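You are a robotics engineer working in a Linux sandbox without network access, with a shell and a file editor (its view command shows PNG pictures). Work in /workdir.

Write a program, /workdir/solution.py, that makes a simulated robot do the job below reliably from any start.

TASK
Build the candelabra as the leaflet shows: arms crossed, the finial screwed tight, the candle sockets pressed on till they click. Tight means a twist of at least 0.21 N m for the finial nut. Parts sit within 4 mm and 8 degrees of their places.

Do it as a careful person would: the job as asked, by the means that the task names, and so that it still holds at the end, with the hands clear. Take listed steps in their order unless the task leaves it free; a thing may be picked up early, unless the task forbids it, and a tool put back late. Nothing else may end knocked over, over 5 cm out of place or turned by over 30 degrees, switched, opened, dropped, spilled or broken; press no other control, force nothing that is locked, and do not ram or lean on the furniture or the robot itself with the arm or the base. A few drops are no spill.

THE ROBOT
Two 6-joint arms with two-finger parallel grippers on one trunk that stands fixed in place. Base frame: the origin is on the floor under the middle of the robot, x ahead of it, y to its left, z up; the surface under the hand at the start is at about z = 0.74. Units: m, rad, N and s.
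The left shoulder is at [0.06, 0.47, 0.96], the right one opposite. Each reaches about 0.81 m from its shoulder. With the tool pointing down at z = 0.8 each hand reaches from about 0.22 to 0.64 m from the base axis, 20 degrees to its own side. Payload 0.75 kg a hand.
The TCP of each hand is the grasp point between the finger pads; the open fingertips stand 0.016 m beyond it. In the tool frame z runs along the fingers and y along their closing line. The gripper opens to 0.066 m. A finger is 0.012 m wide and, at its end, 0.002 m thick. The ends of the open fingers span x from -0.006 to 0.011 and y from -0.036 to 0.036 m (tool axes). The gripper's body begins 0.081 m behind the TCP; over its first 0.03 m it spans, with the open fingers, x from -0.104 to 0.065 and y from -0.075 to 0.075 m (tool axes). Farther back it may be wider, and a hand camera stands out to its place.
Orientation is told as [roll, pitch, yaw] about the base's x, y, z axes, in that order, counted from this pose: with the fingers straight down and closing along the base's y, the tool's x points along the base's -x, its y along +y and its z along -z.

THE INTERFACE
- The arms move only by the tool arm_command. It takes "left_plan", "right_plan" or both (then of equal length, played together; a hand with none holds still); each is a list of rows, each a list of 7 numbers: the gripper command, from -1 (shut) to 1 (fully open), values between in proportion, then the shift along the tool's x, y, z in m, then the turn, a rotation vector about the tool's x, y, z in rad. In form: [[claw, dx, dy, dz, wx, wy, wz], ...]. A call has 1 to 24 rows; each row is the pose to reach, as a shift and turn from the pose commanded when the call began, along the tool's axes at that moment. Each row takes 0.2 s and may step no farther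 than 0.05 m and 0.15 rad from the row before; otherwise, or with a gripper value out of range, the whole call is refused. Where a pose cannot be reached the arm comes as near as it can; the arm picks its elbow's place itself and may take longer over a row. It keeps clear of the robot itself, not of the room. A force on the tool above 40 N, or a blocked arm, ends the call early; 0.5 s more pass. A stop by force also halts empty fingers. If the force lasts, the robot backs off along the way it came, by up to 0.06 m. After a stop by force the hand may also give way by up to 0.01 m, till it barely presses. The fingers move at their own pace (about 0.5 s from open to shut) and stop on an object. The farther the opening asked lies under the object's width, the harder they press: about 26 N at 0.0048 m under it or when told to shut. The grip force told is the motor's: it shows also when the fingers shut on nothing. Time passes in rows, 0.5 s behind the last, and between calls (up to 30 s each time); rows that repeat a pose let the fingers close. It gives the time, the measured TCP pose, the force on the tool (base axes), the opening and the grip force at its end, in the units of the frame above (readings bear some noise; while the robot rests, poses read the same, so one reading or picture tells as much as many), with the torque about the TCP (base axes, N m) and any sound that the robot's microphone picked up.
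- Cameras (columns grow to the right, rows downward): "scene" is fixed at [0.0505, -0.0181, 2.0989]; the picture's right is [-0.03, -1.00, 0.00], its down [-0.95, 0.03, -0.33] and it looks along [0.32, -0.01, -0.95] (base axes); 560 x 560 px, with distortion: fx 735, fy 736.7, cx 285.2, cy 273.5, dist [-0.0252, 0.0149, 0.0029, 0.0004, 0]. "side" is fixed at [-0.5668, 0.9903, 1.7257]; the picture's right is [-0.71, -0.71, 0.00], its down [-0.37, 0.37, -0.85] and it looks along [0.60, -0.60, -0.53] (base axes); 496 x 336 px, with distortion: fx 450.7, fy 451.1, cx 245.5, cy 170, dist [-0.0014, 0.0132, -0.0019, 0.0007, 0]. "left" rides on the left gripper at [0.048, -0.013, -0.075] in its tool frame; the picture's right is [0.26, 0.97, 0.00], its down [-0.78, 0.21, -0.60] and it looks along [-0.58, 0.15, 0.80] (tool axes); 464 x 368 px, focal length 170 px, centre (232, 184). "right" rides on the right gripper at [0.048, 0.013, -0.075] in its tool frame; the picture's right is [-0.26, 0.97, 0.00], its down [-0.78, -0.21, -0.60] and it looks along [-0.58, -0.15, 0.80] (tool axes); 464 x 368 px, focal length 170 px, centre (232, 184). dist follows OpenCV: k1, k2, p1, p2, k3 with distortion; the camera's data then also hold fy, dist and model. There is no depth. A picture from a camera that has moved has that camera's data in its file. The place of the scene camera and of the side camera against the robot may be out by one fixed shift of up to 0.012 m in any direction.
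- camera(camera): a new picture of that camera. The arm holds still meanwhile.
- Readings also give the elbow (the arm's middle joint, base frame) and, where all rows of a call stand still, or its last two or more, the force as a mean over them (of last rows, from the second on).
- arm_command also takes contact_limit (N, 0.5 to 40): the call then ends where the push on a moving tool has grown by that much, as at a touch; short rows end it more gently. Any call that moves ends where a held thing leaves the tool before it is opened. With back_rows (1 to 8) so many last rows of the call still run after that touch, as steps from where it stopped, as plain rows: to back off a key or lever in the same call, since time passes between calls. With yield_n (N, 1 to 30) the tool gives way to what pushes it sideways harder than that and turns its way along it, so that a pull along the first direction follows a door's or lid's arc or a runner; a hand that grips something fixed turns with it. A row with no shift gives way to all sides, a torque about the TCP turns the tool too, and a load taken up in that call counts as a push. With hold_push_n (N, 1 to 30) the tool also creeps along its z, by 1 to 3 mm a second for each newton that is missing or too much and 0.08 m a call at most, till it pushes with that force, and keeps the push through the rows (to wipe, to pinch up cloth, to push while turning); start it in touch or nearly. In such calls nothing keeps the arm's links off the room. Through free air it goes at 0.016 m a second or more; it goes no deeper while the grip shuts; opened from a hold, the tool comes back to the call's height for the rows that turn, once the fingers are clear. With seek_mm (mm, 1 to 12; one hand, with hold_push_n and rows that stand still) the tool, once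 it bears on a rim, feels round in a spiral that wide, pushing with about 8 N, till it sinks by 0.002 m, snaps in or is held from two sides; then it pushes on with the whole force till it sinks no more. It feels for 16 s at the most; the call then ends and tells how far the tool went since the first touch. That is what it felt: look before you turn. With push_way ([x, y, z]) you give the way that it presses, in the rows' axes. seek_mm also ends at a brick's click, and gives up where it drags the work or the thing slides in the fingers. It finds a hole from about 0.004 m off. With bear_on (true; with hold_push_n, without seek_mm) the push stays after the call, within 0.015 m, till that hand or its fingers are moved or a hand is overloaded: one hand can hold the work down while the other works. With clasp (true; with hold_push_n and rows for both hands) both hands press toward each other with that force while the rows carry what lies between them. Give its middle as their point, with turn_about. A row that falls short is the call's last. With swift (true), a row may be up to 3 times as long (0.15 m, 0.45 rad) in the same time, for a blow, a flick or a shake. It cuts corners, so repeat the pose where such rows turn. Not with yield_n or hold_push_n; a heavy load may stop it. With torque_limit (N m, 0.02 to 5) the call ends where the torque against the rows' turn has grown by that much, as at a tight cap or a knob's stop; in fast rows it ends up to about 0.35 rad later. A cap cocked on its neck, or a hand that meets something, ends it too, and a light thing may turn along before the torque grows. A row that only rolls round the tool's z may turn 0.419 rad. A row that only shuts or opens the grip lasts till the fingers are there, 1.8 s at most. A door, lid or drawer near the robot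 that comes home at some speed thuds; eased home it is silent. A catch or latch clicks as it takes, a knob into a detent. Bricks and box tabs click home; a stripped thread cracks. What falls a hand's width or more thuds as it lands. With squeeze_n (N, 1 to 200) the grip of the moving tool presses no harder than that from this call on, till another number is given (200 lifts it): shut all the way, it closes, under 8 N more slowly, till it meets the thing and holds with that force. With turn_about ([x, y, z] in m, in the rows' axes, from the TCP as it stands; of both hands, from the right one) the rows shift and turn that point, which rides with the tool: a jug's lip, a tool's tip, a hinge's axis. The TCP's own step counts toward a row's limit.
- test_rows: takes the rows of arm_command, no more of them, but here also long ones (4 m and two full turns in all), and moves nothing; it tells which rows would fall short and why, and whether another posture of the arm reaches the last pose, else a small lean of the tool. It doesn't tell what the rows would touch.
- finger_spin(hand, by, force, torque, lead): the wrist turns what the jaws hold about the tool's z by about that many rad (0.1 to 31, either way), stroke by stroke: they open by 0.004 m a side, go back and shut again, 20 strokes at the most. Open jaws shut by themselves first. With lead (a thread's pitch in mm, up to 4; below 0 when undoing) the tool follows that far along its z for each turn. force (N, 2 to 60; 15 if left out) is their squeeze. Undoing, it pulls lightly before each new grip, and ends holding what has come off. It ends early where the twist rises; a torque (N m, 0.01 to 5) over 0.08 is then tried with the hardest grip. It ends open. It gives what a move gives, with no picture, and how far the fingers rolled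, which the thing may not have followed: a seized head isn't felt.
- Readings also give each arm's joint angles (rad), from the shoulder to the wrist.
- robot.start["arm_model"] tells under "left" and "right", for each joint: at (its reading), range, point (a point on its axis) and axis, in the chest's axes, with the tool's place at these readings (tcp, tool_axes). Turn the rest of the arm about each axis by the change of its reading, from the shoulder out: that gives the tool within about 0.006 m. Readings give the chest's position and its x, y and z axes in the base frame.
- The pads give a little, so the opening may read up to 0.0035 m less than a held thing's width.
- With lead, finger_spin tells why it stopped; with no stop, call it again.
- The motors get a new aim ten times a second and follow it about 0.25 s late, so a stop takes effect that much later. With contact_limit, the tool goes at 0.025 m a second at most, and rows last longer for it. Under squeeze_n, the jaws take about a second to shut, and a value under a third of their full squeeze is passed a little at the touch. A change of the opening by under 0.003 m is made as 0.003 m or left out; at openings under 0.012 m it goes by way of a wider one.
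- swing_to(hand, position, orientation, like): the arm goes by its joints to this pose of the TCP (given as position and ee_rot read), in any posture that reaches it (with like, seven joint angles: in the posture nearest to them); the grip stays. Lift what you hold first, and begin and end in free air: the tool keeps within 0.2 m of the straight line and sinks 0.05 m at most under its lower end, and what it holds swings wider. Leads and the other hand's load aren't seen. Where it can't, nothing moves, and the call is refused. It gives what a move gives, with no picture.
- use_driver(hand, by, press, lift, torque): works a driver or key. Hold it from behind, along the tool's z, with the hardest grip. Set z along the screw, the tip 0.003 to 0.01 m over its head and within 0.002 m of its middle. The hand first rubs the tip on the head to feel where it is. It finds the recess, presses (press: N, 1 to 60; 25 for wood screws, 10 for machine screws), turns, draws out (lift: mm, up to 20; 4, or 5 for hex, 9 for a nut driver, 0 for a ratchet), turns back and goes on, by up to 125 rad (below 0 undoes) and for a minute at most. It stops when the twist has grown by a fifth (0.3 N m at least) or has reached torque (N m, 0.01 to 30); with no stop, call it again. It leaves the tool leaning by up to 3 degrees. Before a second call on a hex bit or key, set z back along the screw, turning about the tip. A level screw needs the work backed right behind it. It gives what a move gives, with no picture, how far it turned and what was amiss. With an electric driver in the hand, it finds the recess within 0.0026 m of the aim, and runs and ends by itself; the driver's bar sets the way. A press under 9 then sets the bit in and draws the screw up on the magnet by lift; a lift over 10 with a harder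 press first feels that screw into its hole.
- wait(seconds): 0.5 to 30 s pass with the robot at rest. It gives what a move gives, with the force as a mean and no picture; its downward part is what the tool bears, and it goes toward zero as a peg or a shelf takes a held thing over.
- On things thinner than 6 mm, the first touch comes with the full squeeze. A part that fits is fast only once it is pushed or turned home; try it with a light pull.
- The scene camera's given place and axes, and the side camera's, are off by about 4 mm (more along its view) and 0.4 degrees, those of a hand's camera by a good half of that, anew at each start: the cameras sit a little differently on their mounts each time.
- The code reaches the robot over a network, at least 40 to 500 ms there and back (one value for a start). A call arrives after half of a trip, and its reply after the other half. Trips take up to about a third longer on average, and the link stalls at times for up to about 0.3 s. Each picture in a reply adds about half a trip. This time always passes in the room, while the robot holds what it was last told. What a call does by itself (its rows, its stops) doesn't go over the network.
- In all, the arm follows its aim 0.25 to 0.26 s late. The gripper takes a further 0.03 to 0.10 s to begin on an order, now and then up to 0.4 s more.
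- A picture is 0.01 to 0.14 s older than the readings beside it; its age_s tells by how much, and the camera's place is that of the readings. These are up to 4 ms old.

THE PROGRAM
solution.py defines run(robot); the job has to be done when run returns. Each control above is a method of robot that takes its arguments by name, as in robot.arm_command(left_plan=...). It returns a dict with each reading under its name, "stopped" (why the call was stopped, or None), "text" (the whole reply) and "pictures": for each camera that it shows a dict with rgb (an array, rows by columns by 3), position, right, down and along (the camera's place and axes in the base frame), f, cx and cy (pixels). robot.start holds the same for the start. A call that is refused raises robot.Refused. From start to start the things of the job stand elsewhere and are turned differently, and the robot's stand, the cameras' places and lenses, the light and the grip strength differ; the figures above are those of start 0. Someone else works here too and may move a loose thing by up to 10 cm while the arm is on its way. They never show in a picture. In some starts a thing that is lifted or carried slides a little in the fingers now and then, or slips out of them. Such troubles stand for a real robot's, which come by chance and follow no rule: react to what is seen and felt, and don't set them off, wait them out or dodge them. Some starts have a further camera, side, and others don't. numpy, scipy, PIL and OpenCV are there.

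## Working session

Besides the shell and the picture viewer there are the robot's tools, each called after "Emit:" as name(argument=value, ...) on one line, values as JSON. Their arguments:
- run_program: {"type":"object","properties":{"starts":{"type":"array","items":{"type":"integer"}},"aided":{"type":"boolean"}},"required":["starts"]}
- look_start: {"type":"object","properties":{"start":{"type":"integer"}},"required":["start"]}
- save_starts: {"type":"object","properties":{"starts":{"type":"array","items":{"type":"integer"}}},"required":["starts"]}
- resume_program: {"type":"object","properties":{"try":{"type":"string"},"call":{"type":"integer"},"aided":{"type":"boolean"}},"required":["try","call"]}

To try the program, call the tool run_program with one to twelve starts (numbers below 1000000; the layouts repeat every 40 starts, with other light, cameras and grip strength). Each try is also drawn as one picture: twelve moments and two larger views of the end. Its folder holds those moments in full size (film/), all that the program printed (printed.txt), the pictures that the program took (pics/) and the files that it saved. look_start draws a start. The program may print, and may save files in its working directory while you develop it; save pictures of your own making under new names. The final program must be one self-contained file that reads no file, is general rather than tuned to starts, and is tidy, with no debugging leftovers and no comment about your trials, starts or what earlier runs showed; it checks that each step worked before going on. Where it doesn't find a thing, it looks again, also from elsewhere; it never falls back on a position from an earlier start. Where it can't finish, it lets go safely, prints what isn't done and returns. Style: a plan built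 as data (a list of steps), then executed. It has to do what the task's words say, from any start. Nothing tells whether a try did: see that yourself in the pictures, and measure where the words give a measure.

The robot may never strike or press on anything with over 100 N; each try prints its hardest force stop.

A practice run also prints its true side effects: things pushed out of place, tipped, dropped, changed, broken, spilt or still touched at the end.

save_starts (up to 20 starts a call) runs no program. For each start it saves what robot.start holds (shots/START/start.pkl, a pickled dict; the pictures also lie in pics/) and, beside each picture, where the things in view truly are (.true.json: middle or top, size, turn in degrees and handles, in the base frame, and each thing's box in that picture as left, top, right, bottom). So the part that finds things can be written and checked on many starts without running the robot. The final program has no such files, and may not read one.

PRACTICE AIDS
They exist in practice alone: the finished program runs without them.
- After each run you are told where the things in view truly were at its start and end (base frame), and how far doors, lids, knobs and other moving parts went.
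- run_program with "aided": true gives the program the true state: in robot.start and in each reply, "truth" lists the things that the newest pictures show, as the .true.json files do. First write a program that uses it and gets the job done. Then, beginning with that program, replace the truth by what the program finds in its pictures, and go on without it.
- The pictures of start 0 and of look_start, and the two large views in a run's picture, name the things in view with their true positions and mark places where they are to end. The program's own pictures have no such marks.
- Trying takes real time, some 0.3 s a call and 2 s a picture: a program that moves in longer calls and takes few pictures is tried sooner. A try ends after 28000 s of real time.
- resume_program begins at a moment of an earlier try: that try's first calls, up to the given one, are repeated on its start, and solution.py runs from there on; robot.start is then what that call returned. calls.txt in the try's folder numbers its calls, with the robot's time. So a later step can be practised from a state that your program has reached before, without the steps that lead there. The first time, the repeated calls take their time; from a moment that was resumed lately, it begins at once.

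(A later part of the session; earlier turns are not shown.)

```bash
cd /workdir && cat src/c_arm.py src/d_bench.py
```

```text
# ---------------------------------------------------------------- the arms

UPPER_ARM, FOREARM, HAND, BEND = 0.30585, 0.3, 0.19975, 0.196
LOWEST = np.array([-2.6, -1.7, 0.55, -2.9, 0.35, -2.98])
HIGHEST = np.array([2.6, 1.17, 2.95, 2.9, 2.13, 2.98])
WIDEST = 0.066
SHOULDER_JOINT, ROLL_JOINT = np.eye(6)[1], np.eye(6)[5]
SWING, DYING = np.array([0.008, 0, 0.016, 0.012, 0.012, 0.008]), (1, -0.75, 0.58, -0.42, 0.3, -0.15, 0)

# Sections of a finger (z, x from, x to, thickness) and the boxes of the gripper's body (x, y, z ranges).
FINGER = np.array([(-0.078, -0.028, 0.028, 0.027), (-0.05, -0.028, 0.028, 0.027), (-0.01, -0.0135, 0.016, 0.012),
                   (0.016, -0.004, 0.008, 0.002)])
BODY = [((-0.025, 0.025), (-0.077, 0.077), (-0.102, -0.078)), ((0.025, 0.065), (-0.028, 0.028), (-0.095, -0.073)),
        ((-0.12, -0.04), (-0.026, 0.026), (-0.14, -0.093)), ((-0.04, 0.04), (-0.04, 0.04), (-0.22, -0.102))]


def finger_points(width, side, heights):
    points = []
    for z in heights:
        front, back, thickness = (np.interp(z, FINGER[:, 0], FINGER[:, k]) for k in (1, 2, 3))
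        points += [(x, side * (width / 2 + y), z) for x in np.linspace(front, back, 4) for y in (0, thickness)]
    return np.array(points)


@functools.cache
def hand_points(width):
    """Points on the surface of the gripper, in its own axes."""
    points = [finger_points(width, side, (0.016, 0.008, 0, -0.01, -0.022, -0.036, -0.05, -0.064)) for side in (-1, 1)]
    for box in BODY:
        grid = np.array(list(itertools.product(*(np.linspace(a, b, int((b - a) / 0.022) + 2) for a, b in box))))
        points.append(grid[np.isclose(grid[:, :, None], box).any(axis=(1, 2))])
    return np.vstack(points)


class Arm:
    """One arm. `q` holds its joint angles as read, `aim` those last commanded, `p` and `R` its true tool pose."""
    SPREAD = np.array([0.02, 0.01, 0.01] + [0.05] * 3 + [0.003] * 3 + [0.004] * 3)

    def __init__(self, robot, name):
        self.robot, self.name = robot, name
        self.side = 1 if name == 'left' else -1
        self.shoulder = np.array([0.06, 0.47 * self.side, 0.96])
        self.error = np.zeros(12)  # of the six joints, then of the camera's place and axes
        self.lag = np.array([[-3, 4, 1, -4, -3, -3], [3, 29, 20, 4, 3, 3]]) / 1000  # while rising, while falling
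        self.opening, self.held = WIDEST, None
        self.read(robot.start)
        self.aim = self.q - self.lag.mean(axis=0)
        lens = View(robot.start['pictures'][name])
        self.mount = self.R.T @ (lens.c - self.p), self.R.T @ lens.R
        self.rest = self.inverse(np.array([0.04, 0.73 * self.side, 1.05]), attitude(1.6 * self.side))

    def chain(self, q):
        """Elbow, tool place and tool axes at these joint angles."""
        elbow = self.shoulder + UPPER_ARM * (rz(q[0]) @ ry(q[1] + BEND))[:, 2]
        forearm = rz(q[0]) @ ry(q[1] + q[2])
        R = forearm @ rz(q[3]) @ ry(q[4]) @ rz(q[5])
        return elbow, elbow + FOREARM * forearm[:, 2] + HAND * R[:, 2], R

    def inverse(self, p, R):
        wrist = p - HAND * R[:, 2] - self.shoulder
        cosine = (wrist @ wrist - UPPER_ARM ** 2 - FOREARM ** 2) / (2 * UPPER_ARM * FOREARM)
        fold = np.arccos(np.clip(cosine, -1, 1))
        pitch = np.arctan2(np.hypot(*wrist[:2]), wrist[2]) - np.arctan2(FOREARM * np.sin(fold),
                                                                        UPPER_ARM + FOREARM * np.cos(fold))
        M = (rz(bearing(wrist)) @ ry(pitch + fold)).T @ R
        return np.array([bearing(wrist), pitch - BEND, fold + BEND, bearing(M[:, 2]),
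                         np.arccos(np.clip(M[2, 2], -1, 1)), np.arctan2(M[2, 1], -M[2, 0])])

    def pose(self, q):
        return self.chain(q + self.error[:6])[1:]

    def joints(self, p, R, slack=0.0):
        """The joint angles for a tool pose, or None if it is out of reach."""
        q = self.inverse(p, R) - self.error[:6]
        return q if np.all(q > LOWEST - slack) and np.all(q < HIGHEST + slack) else None

    def camera(self, q):
        p, R = self.pose(q)
        return p + R @ (self.mount[0] + self.error[6:9]), R @ turn(self.error[9:]) @ self.mount[1]

    def read(self, reply):
        self.reply, self.width = reply, reply[self.name + '_gripper_width']
        axes = Rotation.from_euler('xyz', reply[self.name + '_ee_rot']).as_matrix() @ DOWNWARD
        self.q = self.inverse(np.array(reply[self.name + '_position']), axes)
        self.p, self.R = self.pose(self.q)

    def heard(self, *sounds):
        return any(sound in line for line in self.reply['text'].splitlines() if 'heard' in line for sound in sounds)

    def look(self):
        view = View(self.robot.camera(camera=self.name)['pictures'][self.name])
        view.eye, view.q = self, self.q
        view.c, view.R = self.camera(self.q)
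        view.hide_fingers([self.p + finger_points(self.width, side, (0.016, -0.06)) @ self.R.T for side in (-1, 1)])
        return view

    def rows_between(self, a, b):
        if np.allclose(a[:5], b[:5]):
            return int(abs(b[5] - a[5]) / 0.4) + 1
        poses = [self.chain(q) for q in np.linspace(a, b, 7)]
        return int(6 * max(max(np.linalg.norm(end - p) / 0.046, np.linalg.norm(turn_of(R.T @ axes)) / 0.14)
                           for (_, p, R), (_, end, axes) in zip(poses, poses[1:]))) + 1

    def send(self, aims, **options):
        """Command these joint angles one after the other."""
        steps = []
        for a, b in zip([self.aim, *aims], aims):
            count = self.rows_between(a, b)
            steps += [a + (b - a) * (k + 1) / count for k in range(count)]
        claw = float(np.clip(2 * self.opening / WIDEST - 1, -1, 1))
        for first in range(0, len(steps), 24):
            _, p0, R0 = self.chain(self.aim)
            rows = [[claw, *(R0.T @ (p - p0)).round(7).tolist(), *turn_of(R0.T @ R).round(7).tolist()]
                    for _, p, R in map(self.chain, steps[first:first + 24])]
            self.read(self.robot.arm_command(**{self.name + '_plan': rows}, **options))
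            self.aim = steps[first + len(rows) - 1]
            if self.reply['stopped']:
                self.aim = self.q - self.lag.mean(axis=0) * ('measured one' not in self.reply['text'])
                if 'torque_limit' in options:
                    return
                raise Failed(f'the {self.name} arm stopped: {self.reply["stopped"]}')

    def follow(self, path):
        """Pass through these joint angles; each command leads by the lag that friction gives the joint."""
        aims, lag = [], self.q - self.aim
        for before, q in zip([self.q, *path], path):
            lag = np.where(q - before > 3e-4, self.lag[0], np.where(q - before < -3e-4, self.lag[1], lag))
            aims.append(q - lag)
        self.send(aims)

    def straight(self, p, R, step=0.03):
        """The joint angles along the straight line to a tool pose; it ends with a short step."""
        shift, twist = p - self.p, turn_of(self.R.T @ R)
        count = int(max(np.linalg.norm(shift) / step, np.linalg.norm(twist) / (3.5 * step))) + 1
        path = [self.joints(self.p + shift * t, self.R @ turn(twist * t), 0.06)
                for t in np.r_[1:count, count - 0.3, count] / count]
        if any(q is None for q in path) or np.abs(np.diff([self.q, *path], axis=0)).max() > 1:
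            raise Failed(f'the {self.name} arm cannot go straight there')
        return path

    def line(self, p, R=None, step=0.03):
        self.follow(self.straight(p, self.R if R is None else R, step))

    def settle(self, p, R, tolerance=0.001):
        """Take up what friction has left of the way to a tool pose."""
        goal = self.straight(p, R)[-1]
        for _ in range(3):
            if np.linalg.norm(self.p - p) < tolerance:
                break
            left, lag = goal - self.q, self.q - self.aim
            lag = np.where(left > 0, np.minimum(self.lag[0], lag), np.maximum(self.lag[1], lag))
            self.send([np.where(abs(left) > np.array([1, 1.5, 2, 3, 3, 6]) / 1000, goal - lag, self.aim)])

    def holding(self, q=None):
        """The part in the hand, where it is at these joint angles."""
        p, R = self.pose(self.q if q is None else q)
        return self.held.moved(p + R @ self.held.p, R @ self.held.R)

    def hold(self, part):
        self.held = part.moved(self.R.T @ (part.p - self.p), self.R.T @ part.R)

    def lowered(self, q, offset, z):
        """These joint angles with the shoulder turned so that the tool's point `offset` is at the height z."""
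        for _ in range(3):
            p, R = self.pose(q)
            point = p + R @ offset
            q = q + SHOULDER_JOINT * (point[2] - z) / ((point - self.shoulder) @ level(q[0]))
        return q

    def poise(self, p, R, offset, height, tolerance):
        """Come to rest `height` above a tool pose, so that the shoulder alone will bring the tool's point `offset`
        down on its place. Dying swings leave each joint in the middle of its friction; the wrist does the rest."""
        goal, target = self.joints(p, R, 0.1), p + R @ offset
        if goal is None:
            raise Failed(f'the {self.name} arm does not reach the place')
        self.follow([self.lowered(goal, offset, target[2] + height + 0.004)])
        middle = self.lag.mean(axis=0)
        aim = self.lowered(goal, offset, target[2] + height) - np.r_[0, self.lag[0, 1], middle[2:]]
        self.send([aim + SWING * size for size in DYING])

        def landing(q):
            place, axes = self.pose(self.lowered(q, offset, target[2]))
            return (place + axes @ offset)[:2]

        for tries in range(8):
            miss = target[:2] - landing(self.q)
            if np.linalg.norm(miss) < tolerance * (1 + 0.1 * tries):
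                break
            slope = np.array([landing(self.q + 0.001 * joint) - landing(self.q) for joint in np.eye(6)[3:5]]).T / 0.001
            middle[3:5] += (self.q - self.aim - middle)[3:5] / (tries + 2)
            aim[3:5] = self.q[3:5] + np.linalg.solve(slope.T @ slope + 0.0004 * np.eye(2), slope.T @ miss) - middle[3:5]
            self.send([aim + SWING * [0, 0, 0, 1, 1, 0] * size for size in DYING])

    def sink(self, offset, z):
        """Lower the tool's point `offset` to the height z by the shoulder alone; gives the height it came to."""
        left = self.lowered(self.q, offset, z)[1] - self.lag[0, 1] - self.aim[1]
        count = int(abs(left) / 0.006) + 1
        self.send([self.aim + SHOULDER_JOINT * left * (k + 1) / count for k in range(count)])
        return (self.p + self.R @ offset)[2]

    def grip(self, opening, squeeze=200):
        self.opening = opening
        self.send([self.aim], squeeze_n=squeeze)

    def reset(self):
        """Go to rest by the robot's own means, so that the commanded pose is known exactly."""
        _, p, R = self.chain(self.rest)
        angles = Rotation.from_matrix(R @ DOWNWARD).as_euler('xyz')
        like = np.insert(self.rest * [-self.side, 1, 1, -self.side, 1, -self.side], 2, 0)
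        self.read(self.robot.swing_to(hand=self.name, position=p.tolist(), orientation=angles.tolist(),
                                      like=like.tolist()))
        self.aim = self.rest


class Overhead:
    """The scene camera."""
    SPREAD = np.array([0.01] * 3 + [0.008] * 3)

    def __init__(self, robot):
        self.robot, self.error = robot, np.zeros(6)
        self.given = View(robot.start['pictures']['scene'])

    def camera(self, _):
        return self.given.c + self.error[:3], turn(self.error[3:]) @ self.given.R

    def look(self):
        view = View(self.robot.camera(camera='scene')['pictures']['scene'])
        view.eye, view.q = self, None
        view.c, view.R = self.camera(None)
        return view


# ---------------------------------------------------------------- calibration

def in_sight(part, view):
    """Whether the view shows the part near enough, from above and clear of the fingers."""
    ray = part.at(0, 0.015) - view.c
    distance = np.linalg.norm(ray)
    return (distance / view.f < 0.0024 and -ray[2] > 0.55 * distance
            and view.sample(view.free, view.project(part.outline(view)[0])[None]).mean() > 0.8)


def align(view, parts):
    """Turn an uncalibrated view until the parts lie on what it shows."""
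    colours = cv2.GaussianBlur(view.colours() * view.free[..., None], (0, 0), 1.2)
    turns = Rotation.from_rotvec(list(itertools.product(np.arange(-0.14, 0.141, 0.0175), repeat=3))).as_matrix()
    u, v = np.random.default_rng(0).uniform(-0.12, 0.12, (2, 60000))
    merit = 0
    for part in parts:
        if np.linalg.norm(part.p - view.c) < 0.45 and part.upright:
            score = 1
            for tone, height, region in part.shape['zones']:
                inside = np.flatnonzero(region(u, v))[:16]
                local = (part.p + np.c_[u[inside], v[inside], 0 * inside + height] @ part.R.T - view.c) @ view.R @ turns
                pixels = local[..., :2] / np.maximum(local[..., 2:], 0.01) * view.f + view.middle
                score = score * view.sample(colours[..., tone], pixels).mean(axis=1)
            merit = merit + score
    view.R = view.R @ turns[np.argmax(merit)]


def sightings(view, parts, reach):
    """(view, part, height, pixel) for each part that the view shows well: where its middle lies in the picture."""
    found = []
    for part in parts:
        if part.kind != 'rack' and part.upright and in_sight(part, view):
            twin = part.moved(part.p)
            if fit([twin], [view], sliding(twin, reach / 1.8 * np.linalg.norm(part.p - view.c) / view.f)) > 0.5:
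                height = twin.outline(view)[0][:, 2].mean() - twin.p[2]
                found.append((view, part, height, view.project(twin.at(0, height))))
    return found


def calibrate(eyes, views, sights):
    """Adjust the errors of arms and cameras, and the parts' places, until all sightings agree."""
    parts = list({id(part): part for _, part, _, _ in sights}.values())
    places = np.array([part.p for part in parts])
    index = np.array([parts.index(part) for _, part, _, _ in sights])
    rows = np.array([views.index(view) for view, _, _, _ in sights])
    lifted = places[index] + np.outer([height for _, _, height, _ in sights], UP)
    pixels = np.array([(pixel - view.middle) / view.f for view, _, _, pixel in sights])
    focal = np.array([[view.f] for view, _, _, _ in sights])
    cuts = np.cumsum([len(eye.error) for eye in eyes])

    def misfit(x):
        *errors, shifts = np.split(x, cuts)
        for eye, error in zip(eyes, errors):
            eye.error = error * eye.SPREAD
        for view in views:
            view.c, view.R = view.eye.camera(view.q)
        shifts = np.c_[shifts.reshape(-1, 2), np.zeros(len(parts))] * 0.02
        for part, place in zip(parts, places + shifts):
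            part.p = place
        local = np.einsum('ni,nij->nj', lifted + shifts[index] - np.array([view.c for view in views])[rows],
                          np.array([view.R for view in views])[rows])
< truncated lines 297-299 >
.../ eye.SPREAD for eye in eyes]), np.zeros(2 * len(parts))]
    for scale in (6.0, 2.0):
        x = least_squares(misfit, x, loss='cauchy', f_scale=scale, max_nfev=15).x
    return np.linalg.norm(misfit(x)[:2 * len(sights)].reshape(-1, 2), axis=1) * 0.45


# ---------------------------------------------------------------- the table and the ways over it

KIT = ['rack', 'arm', 'arm', 'purple bead', 'purple bead', 'pink bead', 'finial', 'spacer'] + ['ring', 'socket'] * 4
AREA = (0.12, -0.72), (0.84, 0.62)
HEADINGS = np.radians(np.arange(-180, 180, 10))
LOOK = 0.05  # how far above its goal the hand stops for a picture

# Poses for the left hand (x, y, z, heading, direction and amount of a tilt); the right hand mirrors them.
SURVEY = [(0.36, 0.27, 1.0, -0.6, 0, 0), (0.40, 0.34, 0.97, -2.3, 0, 0), (0.44, 0.2, 0.97, -2.2, -0.6, 0.35),
          (0.34, 0.30, 0.97, -1.6, 1.2, 0.4), (0.36, 0.02, 0.97, -1.1, 0, 0), (0.27, 0.2, 0.97, -0.5, 2.6, 0.3),
          (0.54, 0.22, 0.97, -0.4, 0, 0), (0.33, 0.12, 0.97, 0.2, 2.4, 0.35), (0.42, 0.15, 0.97, 1.0, 0, 0),
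          (0.36, 0.22, 0.97, 0.9, -2.1, 0.4)]

# A planned move: `arm` takes `part`, seen as having the axes `axes`, so that it is `held`, and brings it to `goal`.
Move = collections.namedtuple('Move', 'cost part arm axes held goal', defaults=[None] * 4)


def likenesses(part):
    """The poses in which the part looks as it does now."""
    if not part.upright:
        turns = (0, np.pi)
    else:
        turns = np.arange(0, 6.2, part.shape['period']) if 'period' in part.shape else HEADINGS
    return [part.moved(part.p, part.R @ rz(angle)) for angle in turns]


def holds(part):
    """The ways to take hold of a part, as (cost, the part in the tool's frame)."""
    _, height, reach = part.shape['grip']
    leans = part.shape.get('leans', (0, 0.15, 0.3, 0.45, 0.6, 0.75, 0.85))
    if not part.upright:
        leans = np.outer((0.73, 0.6, 0.9, 1.25, np.pi / 2, 1.9, 2.2), (1, -1)).ravel()
    for lean in leans:
        for twist in (-0.5, -0.25, 0, 0.25, 0.5) if part.kind == 'arm' and part.upright else (0,):
            R = attitude(twist, lean)
            p = height * UP - reach * R[:, 2]
            if part.upright:
                p[2] = max(p[2], 0.002 - (finger_points(0, 1, [0.016]) @ R[2]).min())
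            else:
                p[0] -= 0.001 * np.sign(R[0, 2])
            yield 0.3 * (part.kind == 'arm' and abs(twist) < 0.4), part.moved(-R.T @ p, R.T)


def tool_pose(part, held):
    """The tool pose that has the held part where `part` is."""
    R = part.R @ held.R.T
    return part.p - R @ held.p, R


def opening_for(part):
    return min(part.shape['grip'][0] + 0.016, WIDEST)


def strain(q):
    """How near the joints are to their ends."""
    return (np.maximum(1 - np.minimum(q - LOWEST, HIGHEST - q) / 0.35, 0) ** 2).sum() + 0.15 * q[3] ** 2


def gaps(points, columns):
    """How far each point is from the nearest of these cylinders, taken as solid down to the table."""
    low, high = points.min(axis=0) - 0.07, points.max(axis=0) + 0.07
    x, y, radius, _, top = columns.T
    near = (x + radius > low[0]) & (x - radius < high[0]) & (y + radius > low[1]) & (y - radius < high[1])
    x, y, radius, _, top = columns[near & (top > low[2])].T[:, :, None]
    return outside(np.hypot(points[:, 0] - x, points[:, 1] - y) - radius, points[:, 2] - top).min(axis=0, initial=0.07)


def outside(beside, above):
    return np.where(np.minimum(beside, above) > 0, np.hypot(beside, above), np.maximum(beside, above))


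class Bench:
    """What is known of the table: the loose parts, the candelabra so far and whatever else is in the way."""

    def __init__(self, robot):
        self.robot, self.overhead = robot, Overhead(robot)
        self.arms = [Arm(robot, 'left'), Arm(robot, 'right')]
        self.loose, self.built, self.views = [], [], []
        self.clutter = [(np.zeros((1, 1)), TABLE + 0.19)]  # (map of the distance to it, its height)
        self.ground = self.chart = None
        self.reserved = np.zeros((0, 5))  # cylinders where nothing may be put down

    @property
    def foot(self):
        return self.built[0]

    def placed(self, kind):
        return [part for part in self.built if part.kind == kind]

    def lying(self, kind):
        return [part for part in self.loose if part.kind == kind]

    def others(self, *parts):
        return [part for part in self.loose + self.built if part not in parts]

    def columns(self, *parts):
        return cylinders(*self.others(*parts))

    def survey(self):
        """Find the parts from above, then calibrate the arms and their cameras on them."""
        self.park()
        scene = self.overhead.look()
        parts = detect([scene], ['foot'] + KIT)
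        self.views = []
        for arm in self.arms:
            for x, y, z, heading, way, tilt in SURVEY:
                R = turn(tilt * level(way * arm.side - np.pi / 2)) @ attitude(heading * arm.side)
                self.travel(arm, arm.inverse(np.array([x, y * arm.side, z]), R), margin=0)
                self.views.append(arm.look())
                align(self.views[-1], parts)
        for reach in (6, 3):
            sights = sightings(scene, parts, 2.5) + [s for view in self.views for s in sightings(view, parts, reach)]
            misses = calibrate([*self.arms, self.overhead], [scene, *self.views], sights)
        for arm in self.arms:
            arm.read(arm.reply)
            if sum(view.eye is arm and miss < 1 for (view, *_), miss in zip(sights, misses)) < 12:
                raise Failed(f'the {arm.name} camera saw too little to be calibrated')
        self.chart = Map(self.views, *AREA)
        self.scan()

    def scan(self):
        """Look at the whole table afresh."""
        self.park()
        scene = self.overhead.look()
        self.find_foot(scene)
        wanted = list(KIT)
        for part in self.built + [arm.held for arm in self.arms if arm.held]:
            if part.kind in wanted:
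                wanted.remove(part.kind)
        found = detect([scene], wanted, self.built)
        for part in found:
            wanted.remove(part.kind)
        if wanted:
            found += detect(self.views, wanted, self.built + found)
        self.loose = found + self.find_candles(scene, found)
        self.map_clutter(scene)

    def find_foot(self, scene):
        if self.built and fit([self.foot.moved(self.foot.p)], [scene], sliding(self.foot, 0.003), self.built[1:]) > 0.45:
            return
        found = detect([scene], ['foot']) or detect(self.views, ['foot'])
        if not found:
            raise Failed('the foot is not to be seen')
        self.built = self.built or [found[0], Part('rod', found[0].p)]
        shift = found[0].p - self.foot.p
        for part in self.built:
            part.p = part.p + shift

    def find_candles(self, scene, parts):
        """The candles in the holes of the rack that have not been emptied."""
        racks, before = [part for part in parts if part.kind == 'rack'], self.lying('rack')
        if not racks:
            return []
        holes = CANDLE_HOLES
        if before:
            if racks[0].R[:, 0] @ before[0].R[:, 0] < 0:
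                racks[0].R = racks[0].R @ rz(np.pi)
            holes = [x for x in holes if any(apart(c.p, before[0].at(x)) < 0.02 for c in self.lying('candle'))]
        return [Part('candle', racks[0].at(x, 0.006)) for x in holes]

    def map_clutter(self, scene):
        """What is neither mat nor a part counts as low along its edge and as tall farther in."""
        above = Map([scene], *AREA).layer(0.005)
        mat = np.where(above[..., :BRIGHT].sum(axis=2) > 0.9, above[..., MAT], self.chart.layer(0.005)[..., MAT]) > 0.5
        mat = cv2.morphologyEx(np.uint8(mat), cv2.MORPH_OPEN, np.ones((7, 7))) > 0
        rows, columns = np.flatnonzero(mat.sum(axis=1) > 100), np.flatnonzero(mat.sum(axis=0) > 40)
        table = np.zeros(mat.shape, bool)
        table[rows[0]:, :columns[-1]] = True
        for part in self.loose + self.built:
            mat |= self.chart.covered(part, 0.012 + 0.4 * (cylinders(part)[:, 4].max() - TABLE) * (part.kind != 'foot'))

        def distance(free):
            return cv2.distanceTransform(np.uint8(free), cv2.DIST_L2, 5) * Map.CELL

        depth = distance(table & ~mat)
        self.clutter = [(distance(depth < 0.005) - 0.005, TABLE + 0.04), (distance(depth < 0.022), TABLE + 0.2)]
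        self.ground = np.minimum(distance(table), self.clutter[0][0])

    @staticmethod
    def lookup(field, points):
        cells = np.rint((points[..., :2] - AREA[0]) / Map.CELL).astype(int)
        cells = np.clip(cells, 0, np.subtract(field.shape, 1))
        return field[cells[..., 0], cells[..., 1]]

    def clearance(self, arm, q, opening, columns, held=None):
        """The least gap between the arm, with what it holds, and everything else."""
        elbow, p, R = arm.chain(q + arm.error[:6])
        hand = hand_points(round(opening, 3))
        points = p + hand @ R.T
        gap = (points[hand[:, 2] < -0.04, 2] - TABLE).min()
        if held is not None:
            points = np.vstack([points, p + (held.p + surface(held.kind) @ held.R.T) @ R.T])
        forearm = np.linspace(p - HAND * R[:, 2], elbow, 8)
        for cloud, radius in ((points, 0), (forearm, 0.04)):
            beam = outside(cloud[:, 0] - 0.185, cloud[:, 2] - 0.835)
            fields = [outside(self.lookup(field, cloud), cloud[:, 2] - top) for field, top in self.clutter]
            gap = min(gap, np.min([beam, gaps(cloud, columns), *fields]) - radius)
        return gap

    def travel(self, arm, goal, margin=0.02):
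        """Take the arm to these joint angles, over whatever is in the way. The other arm goes to rest first."""
        if goal is None:
            raise Failed(f'the {arm.name} arm does not reach the place')
        if goal is not arm.rest:
            self.park(arm)
        columns, routes = self.columns(), []
        opening = max(arm.opening, arm.width)
        ends = [(q, arm.pose(q)[0]) for q in (arm.q, goal)]
        for height in np.arange(min(p[2] for _, p in ends), 1.26, 0.03):
            a, b = (q - SHOULDER_JOINT * min(max(height - p[2], 0) / apart(p, arm.shoulder), 0.9) for q, p in ends)
            gap = min(self.clearance(arm, q, opening, columns, arm.held)
                      for q in np.linspace(a, b, 2 * arm.rows_between(a, b) + 4))
            routes.append((gap, a, b))
            if gap >= margin:
                break
        gap, a, b = max(routes, key=lambda route: route[0])
        if gap < min(margin, 0.004):
            raise Failed(f'there is no free way for the {arm.name} arm')
        corners = [q for q, before in zip((a, b, goal), (arm.q, a, b)) if abs(q - before).max() > 0.001] or [goal]
        last = [arm.q, *corners][-2]
        arm.follow(corners[:-1] + [goal + (last - goal) * 0.3 / arm.rows_between(last, goal), goal])

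    def park(self, *busy):
        for arm in self.arms:
            if arm not in busy and arm.aim is not arm.rest:
                self.travel(arm, arm.rest)
                arm.reset()

    def best_pose(self, arm, poses, opening, columns, rise, spent=0.0, limit=np.inf):
        """Of these tool poses, the one with the most room and the least strain and lean, as (cost, index)."""
        rated, best = [], (limit, None)
        for index, (p, R) in enumerate(poses):
            q = arm.joints(p, R)
            above = None if q is None else arm.joints(p + rise * UP, R)
            if above is not None:
                rated.append((spent + max(strain(q), strain(above)) + 1.5 * (1 + R[2, 2]), index, q))
        for cost, index, q in sorted(rated, key=lambda entry: entry[0]):
            if cost >= best[0]:
                break
            gap = self.clearance(arm, q, opening, columns)
            if gap > 0.003 and cost + 3 * (1 - min(gap / 0.02, 1)) ** 2 < best[0]:
                best = cost + 3 * (1 - min(gap / 0.02, 1)) ** 2, index
        return best

    def plan(self, part, goals, rise, columns):
        """The best Move that takes the part to one of the poses `goals` from `rise` above it; with no goals, the best
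        way to pick it up. Where there is none, the cost is infinite."""
        opening, best, likes = opening_for(part), Move(np.inf, part), likenesses(part)
        for arm, (cost, held) in itertools.product(self.arms, holds(part)):
            picks = [tool_pose(like, held) for like in likes]
            cost, pick = self.best_pose(arm, picks, opening, columns, LOOK, cost, best.cost)
            if pick is None or not self.fits_round(part, picks[pick], opening):
                continue
            if not goals:
                best = Move(cost, part, arm, likes[pick].R, held)
                continue
            puts = [tool_pose(goal, held) for goal in goals]
            cost, goal = self.best_pose(arm, puts, opening - 0.006, columns, rise, cost, best.cost)
            if goal is not None:
                best = Move(cost, part, arm, likes[pick].R, held, goals[goal])
        return best

    @staticmethod
    def fits_round(part, pose, opening):
        """Whether the open hand at this pose keeps clear of the part that it is to take."""
        return gaps(pose[0] + hand_points(round(opening, 3)) @ pose[1].T, cylinders(part)).min() > 0.002

    def spots(self, part, axes, near, columns, count):
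        """Free places on the mat for the part with one of these axes, the roomiest and best in reach first."""
        grid = np.array(list(itertools.product(np.arange(0.24, 0.66, 0.015), np.arange(-0.5, 0.55, 0.015), [TABLE])))
        rated = []
        for R in axes:
            model = Part(part.kind, np.zeros(3), R)
            model.p = -np.r_[model.at(0, model.shape['grip'][1])[:2], 0 if model.upright else -model.shape['body'][0][1]]
            room = np.full(len(grid), 0.035)
            for x, y, radius, _, _ in cylinders(model)[::1 + len(model.shape['body']) // 5]:
                points = grid + [x, y, 0]
                room = np.minimum(room, np.minimum(self.lookup(self.ground, points), gaps(points, columns)) - radius)
            reach = np.hypot(*(grid - near.shoulder).T[:2])
            costs = -60 * room + 20 * np.maximum(abs(reach - 0.42) - 0.08, 0) + np.hypot(*(grid - part.p).T[:2])
            rated += [(cost, model.moved(model.p + point)) for cost, point in zip(costs[room > 0.012], grid[room > 0.012])]
        chosen = []
        for _, spot in sorted(rated, key=lambda entry: entry[0]):
            if all(apart(spot.p, other.p) > 0.04 or np.any(spot.R != other.R) for other in chosen):
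                chosen.append(spot)
                if len(chosen) == count:
                    break
        return chosen


@functools.cache
def surface(kind):
    """Points on the bottom and top edges of a part's body."""
    return np.vstack([solid((radius, 0), (radius, height), sides=6, x=x) for x, radius, height in KINDS[kind]['body']])
```

```bash
cd /workdir && cat src/e_hands.py src/g_run.py dev/wrap.py mk.py
```

```text
# ---------------------------------------------------------------- taking, carrying and setting down

UPRIGHT = [np.eye(3)]
LYING = [rz(angle) @ ry(-np.pi / 2) for angle in HEADINGS[::3]]


def shifts(*sizes):
    return [np.r_[size * axis, 0, 0, 0] for size, axis in zip(sizes, np.eye(3))]


def turning(axis, size, about=(0, 0, 0)):
    """The freedom to turn about an axis through the point `about`, counted from the part's origin."""
    return np.r_[np.cross(about, axis), axis] * size


def confirm(bench, view, part):
    """Find a loose part in a hand's picture near the place where it is thought to be."""
    if fit([part], [view], sliding(part, 0.005), bench.others(part)) < 0.45:
        raise Failed(f'the {part.kind} is not where it was')


def gauge(arm, view):
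    """Measure how the part lies in the fingers."""
    part, (x, y, z) = arm.holding(), arm.R.T
    pads = part.at(0, part.shape['grip'][1]) - part.p
    freedom = [np.r_[0.003 * x, 0, 0, 0], np.r_[0.0007 * y, 0, 0, 0], np.r_[0.0015 * z, 0, 0, 0], turning(y, 0.03, pads)]
    if part.kind == 'arm':
        freedom.append(turning(UP, 0.02))
    if fit([part], [view], freedom) < 0.35:
        raise Failed(f'the {part.kind} does not lie in the fingers as it should')
    arm.hold(part)


def descend(arm, p, R):
    arm.line(p + 0.012 * UP, R)
    arm.settle(p + 0.012 * UP, R, 0.0015)
    arm.line(p, R, 0.006)
    arm.settle(p, R, 0.0012)


def close_on(arm, part):
    arm.grip(0)
    if not -0.005 < arm.width - part.shape['grip'][0] < 0.004:
        raise Failed(f'the fingers did not close on the {part.kind}')


def pick_up(bench, move):
    arm, part = move.arm, move.part
    arm.opening, part.R = opening_for(part), move.axes
    p, R = tool_pose(part, move.held)
    bench.travel(arm, arm.joints(p + LOOK * UP, R))
    confirm(bench, arm.look(), part)
    p, R = tool_pose(part, move.held)
    descend(arm, p, R)
    close_on(arm, part)
    pads = part.at(0, part.shape['grip'][1])
    arm.hold(part.moved(part.p + arm.R[:, 1] * ((arm.p - pads) @ arm.R[:, 1])))
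    bench.loose.remove(part)
    arm.line(arm.p + LOOK * UP, R, 0.015)
    gauge(arm, arm.look())


def let_go(arm, rise):
    """Open the fingers a little and draw them off upward; gives the part as it was left."""
    part, arm.held = arm.holding(), None
    arm.grip(min(arm.width + 0.011, WIDEST))
    arm.line(arm.p + rise * UP, step=0.02)
    return part


def put_down(bench, arm, goal):
    p, R = tool_pose(goal, arm.held)
    bench.travel(arm, arm.joints(p + LOOK * UP, R, 0.1))
    gauge(arm, arm.look())
    p, R = tool_pose(goal, arm.held)
    descend(arm, p, R)
    left = let_go(arm, LOOK)
    part = goal.moved(np.r_[left.p[:2], goal.p[2]])
    bench.loose.append(part)
    confirm(bench, arm.look(), part)


def best_spot(bench, part, axes, onward):
    """The best Move to a free place, counting what `onward` says it will cost to go on from there."""
    columns = bench.columns(part)
    best = Move(np.inf, part)
    spots = [bench.spots(part, axes, arm, np.vstack([columns, bench.reserved]), 8) for arm in bench.arms]
    if apart(part.p, bench.arms[0].shoulder) > apart(part.p, bench.arms[1].shoulder):
        spots.reverse()
    for spot in filter(None, itertools.chain(*itertools.zip_longest(*spots))):
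        if best.cost < 1 + 2 * (not part.upright):
            break
        move = bench.plan(part, likenesses(spot), LOOK, columns)
        if move.cost < best.cost:
            best = min(best, move._replace(cost=move.cost + onward(spot)), key=lambda option: option.cost)
    return best


def carry(bench, move):
    if move.arm is None:
        raise Failed(f'there is no way to move the {move.part.kind}')
    pick_up(bench, move)
    put_down(bench, move.arm, move.goal)


def set_aside(bench, part):
    """The best Move that takes a part to a free place where it can be had later."""
    columns = np.vstack([bench.columns(part, *bench.built), bench.reserved[:1]])
    axes = LYING if not part.upright else [rz(a) for a in HEADINGS[:18:2]] if part.kind == 'arm' else UPRIGHT
    return best_spot(bench, part, axes, lambda spot: bench.plan(spot, [], 0, columns).cost)


def take(bench, kind, goals, rise):
    """Get a part of this kind into the hand that can bring it to one of the goals, as (arm, goal). On the way a part
    may have to be stood up, brought nearer or freed of a neighbour."""
    for _ in range(5):
        if not bench.lying(kind):
            raise Failed(f'no {kind} is to be seen')
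        direct = min((bench.plan(part, goals, rise, bench.columns(part)) for part in bench.lying(kind) if part.upright),
                     key=lambda move: move.cost, default=Move(np.inf, bench.lying(kind)[0]))
        part, columns, detour = direct.part, bench.columns(direct.part), direct
        if direct.cost > 4 and kind != 'candle':
            axes = [rz(a) for a in HEADINGS[:18:2]] if kind == 'arm' else UPRIGHT
            detour = best_spot(bench, part, axes, lambda spot: bench.plan(spot, goals, rise, columns).cost)
        if direct.arm and direct.cost <= detour.cost:
            pick_up(bench, direct)
            return direct.arm, direct.goal
        if detour.cost > 8 and not part.upright:
            def standing(spot):
                place = np.r_[spot.at(0, 0.02)[:2], TABLE]
                return bench.plan(spot, likenesses(Part(kind, place)), LOOK, columns).cost + 2
            detour = min(detour, best_spot(bench, part, LYING, standing), key=lambda move: move.cost)
        if detour.arm is None:
            movable = [other for other in bench.loose if other is not part and other.kind not in ('rack', 'candle')]
            detour = set_aside(bench, min(movable, key=lambda other: gaps(part.p[None], cylinders(other))[0]
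                                          + 0.01 * apart(other.p, part.p), default=part))
        carry(bench, detour)
    raise Failed(f'the {kind} cannot be brought to its place')


PLAN = [
    ('find the parts', Bench.survey),
    ('bring the foot within reach of both hands', slide_foot),
    ('thread the first purple bead', thread, 'purple bead'),
    ('thread the spacer', thread, 'spacer'),
    ('thread the pink bead', thread, 'pink bead'),
    ('thread the first arm', thread_arm),
    ('thread the second purple bead', thread, 'purple bead'),
    ('thread the second arm across the first', thread_arm),
    ('start the finial on its thread', start_finial),
    ('screw the finial tight', screw_finial),
    *[(f'put on drip ring {n}', crown, 'ring') for n in (1, 2, 3, 4)],
    *[step for n in (1, 2, 3, 4) for step in ((f'put on socket {n}', crown, 'socket'),
                                              (f'press socket {n} until it clicks', press_socket))],
    *[(f'put in candle {n}', crown, 'candle') for n in (1, 2, 3, 4)],
]


def run(robot):
    bench = Bench(robot)
    for number, (text, action, *arguments) in enumerate(PLAN):
        action(bench, *arguments)
    bench.park()


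# ======== development wrapper
import pickle, os, sys, time, traceback, base64, zlib
np.set_printoptions(precision=4, suppress=True, linewidth=200)
VERBOSE = False
D = dict(views=[], fits=[], calls=[], states={}, notes=[])
NAME = {'foot': 'candelabra foot', 'arm': 'candelabra arm', 'ring': 'drip ring', 'spacer': 'gem spacer', 'finial': 'finial nut',
        'purple bead': 'faceted bead', 'pink bead': 'faceted bead', 'candle': 'taper candle'}
class Spy:
    def __init__(s, robot, n): s.r = robot; s.start = robot.start; s.Refused = robot.Refused; s.n = n; s.t = 0; s.truth = None; s.rgb = None
    def __getattr__(s, name):
        f = getattr(s.r, name)
        def g(**kw):
            s.n += 1
            r = f(**kw); s.t = r.get('time', s.t); s.truth = r.get('truth', s.truth)
            if name == 'camera': s.rgb = r['pictures'][kw['camera']]['rgb']
            else:
                extra = [l[:260] for l in r['text'].split('\n') if not l.startswith(('left_', 'right_', 'chest', 'time')) and 'joints allow' not in l and l.strip()]
                if r.get('stopped') or 'heard' in r['text'] or 'short' in r['text']: say('  !', name, extra)
            return r
        return g
LINES = []
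def say(*a): LINES.append(' '.join(map(str, ['[%d %.0fs]' % (ROBOT.n, ROBOT.t), *a])))
def snap(parts): return [(p.kind, p.p.copy(), p.R.copy()) for p in parts]
def wrap_look(cls):
    old = cls.look
    def look(self):
        v = old(self); v.id = len(D['views'])
        D['views'].append(dict(rgb=ROBOT.rgb, c=v.c, R=v.R, q=v.q, f=v.f, h=getattr(self, 'name', 'scene'), width=getattr(self, 'width', 0), truth=ROBOT.truth,
                               n=ROBOT.n, by=sys._getframe(1).f_code.co_name, error=self.error.copy()))
        return v
    cls.look = look
wrap_look(Arm); wrap_look(Overhead)
_fit = fit
def fit(parts, views, freedom, others=()):
    by = sys._getframe(1).f_code.co_name; before = snap(parts)
    s = _fit(parts, views, freedom, others)
    if by not in ('detect', 'sightings'):
        D['fits'].append(dict(view=views[0].id, by=by, before=before, after=snap(parts), support=s, others=snap(others)))
        if VERBOSE or s < .45 or by != 'locate' or parts[0].kind != 'foot': say('   fit', len(D['fits']) - 1, by, parts[0].kind, 'sup %.2f' % s, 'd', ((parts[0].p - before[0][1]) * 1e3).round(1), np.degrees(turn_of(parts[0].R @ before[0][2].T)).round(1))
    return s
_send = Arm.send
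def send(self, aims, **kw):
    try: _send(self, aims, **kw)
    finally: D['calls'].append(dict(n=ROBOT.n, h=self.name, by=sys._getframe(1).f_code.co_name, aim=self.aim.copy(), q=self.q.copy(), F=self.reply[self.name + '_ft_force'], M=self.reply[self.name + '_wrist_torque'], w=self.width, gf=self.reply[self.name + '_gripper_force']))
Arm.send = send
_sink = Arm.sink
def sink(self, offset, z):
    a = self.p + self.R @ offset; r = _sink(self, offset, z)
    say('   sink from', a, 'to', self.p + self.R @ offset, 'want %.4f' % z, 'F', self.reply[self.name + '_ft_force']); return r
Arm.sink = sink
_pick = pick_up
def pick_up(bench, move):
    say('  pick', move.part.kind, move.part.p[:2], move.arm.name, 'cost %.2f lean %.2f' % (move.cost, np.arccos(-tool_pose(move.part.moved(move.part.p, move.axes), move.held)[1][2, 2])), '->', move.goal.p)
    _pick(bench, move); a = move.arm
    say('  held', (a.held.p * 1e3).round(1), 'w', a.width, 'gf', a.reply[a.name + '_gripper_force'])
def state(bench):
    return dict(n=ROBOT.n, arms=[(a.error, a.mount, a.aim, a.aim is a.rest, a.opening, a.held and snap([a.held])[0], a.lag) for a in bench.arms], overhead=(bench.overhead.error, bench.overhead.given.c, bench.overhead.given.R),
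                loose=snap(bench.loose), built=snap(bench.built), rest={k: v for k, v in bench.__dict__.items() if k in ('station', 'reserved', 'done')},
                mat=None if bench.chart is None else np.packbits(bench.chart.layer(0.005)[..., MAT] > .5))
def restore(robot, S):
    class R0: pass
    r0 = R0(); r0.start = dict(robot.start)
    if 'left_position' not in r0.start: r0.start.update(robot.wait(seconds=0.5))
    r0.start['pictures'] = {k: robot.camera(camera=k)['pictures'][k] for k in ('left', 'right', 'scene')}
    bench = Bench(r0); bench.robot = bench.overhead.robot = robot
    for a, (e, m, aim, rest, o, h, lag) in zip(bench.arms, S['arms']):
        a.robot = robot; a.error, a.mount, a.aim, a.opening, a.held = e, m, a.rest if rest else aim, o, h and Part(*h); a.read(a.reply)
    bench.overhead.error = S['overhead'][0]
    bench.loose = [Part(*p) for p in S['loose']]; bench.built = [Part(*p) for p in S['built']]; bench.__dict__.update(S['rest'])
    bench.chart = Map([], *AREA); sh = len(bench.chart.x), len(bench.chart.y)
    bench.chart.layers[0.005] = np.float32(np.unpackbits(S['mat'])[:sh[0] * sh[1]].reshape(*sh, 1))
    bench.clutter = [(np.ones((1, 1)), 0)]; bench.ground = None
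    return bench
_run = run
def run(robot):
    global ROBOT, Bench
    S = pickle.loads(zlib.decompress(base64.b64decode(RESUME))) if RESUME else None
    ROBOT = Spy(robot, S['n'] if S else 0); t0 = time.time()
    for k, (text, action, *args) in enumerate(PLAN):
        def step(bench, *a, action=action, text=text, k=k):
            if k not in D['states']: D['states'][k] = state(bench); D['states'][k]['maps'] = [(np.float16(f), t) for f, t in bench.clutter], None if bench.ground is None else np.float16(bench.ground)
            say('== step', k, text, 'real %.0f' % (time.time() - t0))
            try: return action(bench, *a)
            except Exception as e: say('FAILED', repr(e)); raise
        PLAN[k] = (text, step, *args)
    if STOP: del PLAN[STOP:]
    if S:
        del PLAN[:FIRST]
        b = restore(ROBOT, S); b.clutter = [(np.float32(f), t) for f, t in S['maps'][0]]; b.ground = np.float32(S['maps'][1])
        Bench = lambda robot: b
    try: _run(ROBOT)
    except Failed: pass
    except Exception: print(traceback.format_exc()[-900:])
    finally:
        open('printed_full.txt', 'w').write('\n'.join(LINES))
        print('\n'.join([l[:170] for l in LINES if 'FAILED' in l or '!' in l or 'N m' in l][-14:] + [l for l in LINES if '== step' in l][-1:]))
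        print('end real %.0f' % (time.time() - t0)); pickle.dump(D, open('log.pkl', 'wb'))
#!/usr/bin/env python
# mk.py final | mk.py dev [stop=N] [from=runs/NNN_startS:step] [extra=dev/x.py]
import sys,glob,pickle,zlib,base64
src=''.join(open(f).read() for f in sorted(glob.glob('/workdir/src/[a-z]_*.py')))
o=dict(a.split('=') for a in sys.argv[2:])
if sys.argv[1]=='dev':
    res,first='',0
    if 'from' in o:
        d,first=o['from'].split(':');first=int(first);S=pickle.load(open(d+'/log.pkl','rb'))['states'][first]
        res=base64.b64encode(zlib.compress(pickle.dumps(S))).decode();print('resume at call',S['n'],len(res))
    if 'extra' in o: src+='\n'+open(o['extra']).read()
    src+='\nSTOP=%s\nFIRST=%d\nRESUME=%r\n'%(o.get('stop',0),first,res)+open('/workdir/dev/wrap.py').read()
open('/workdir/solution.py','w').write(src);compile(src,'s','exec')
```

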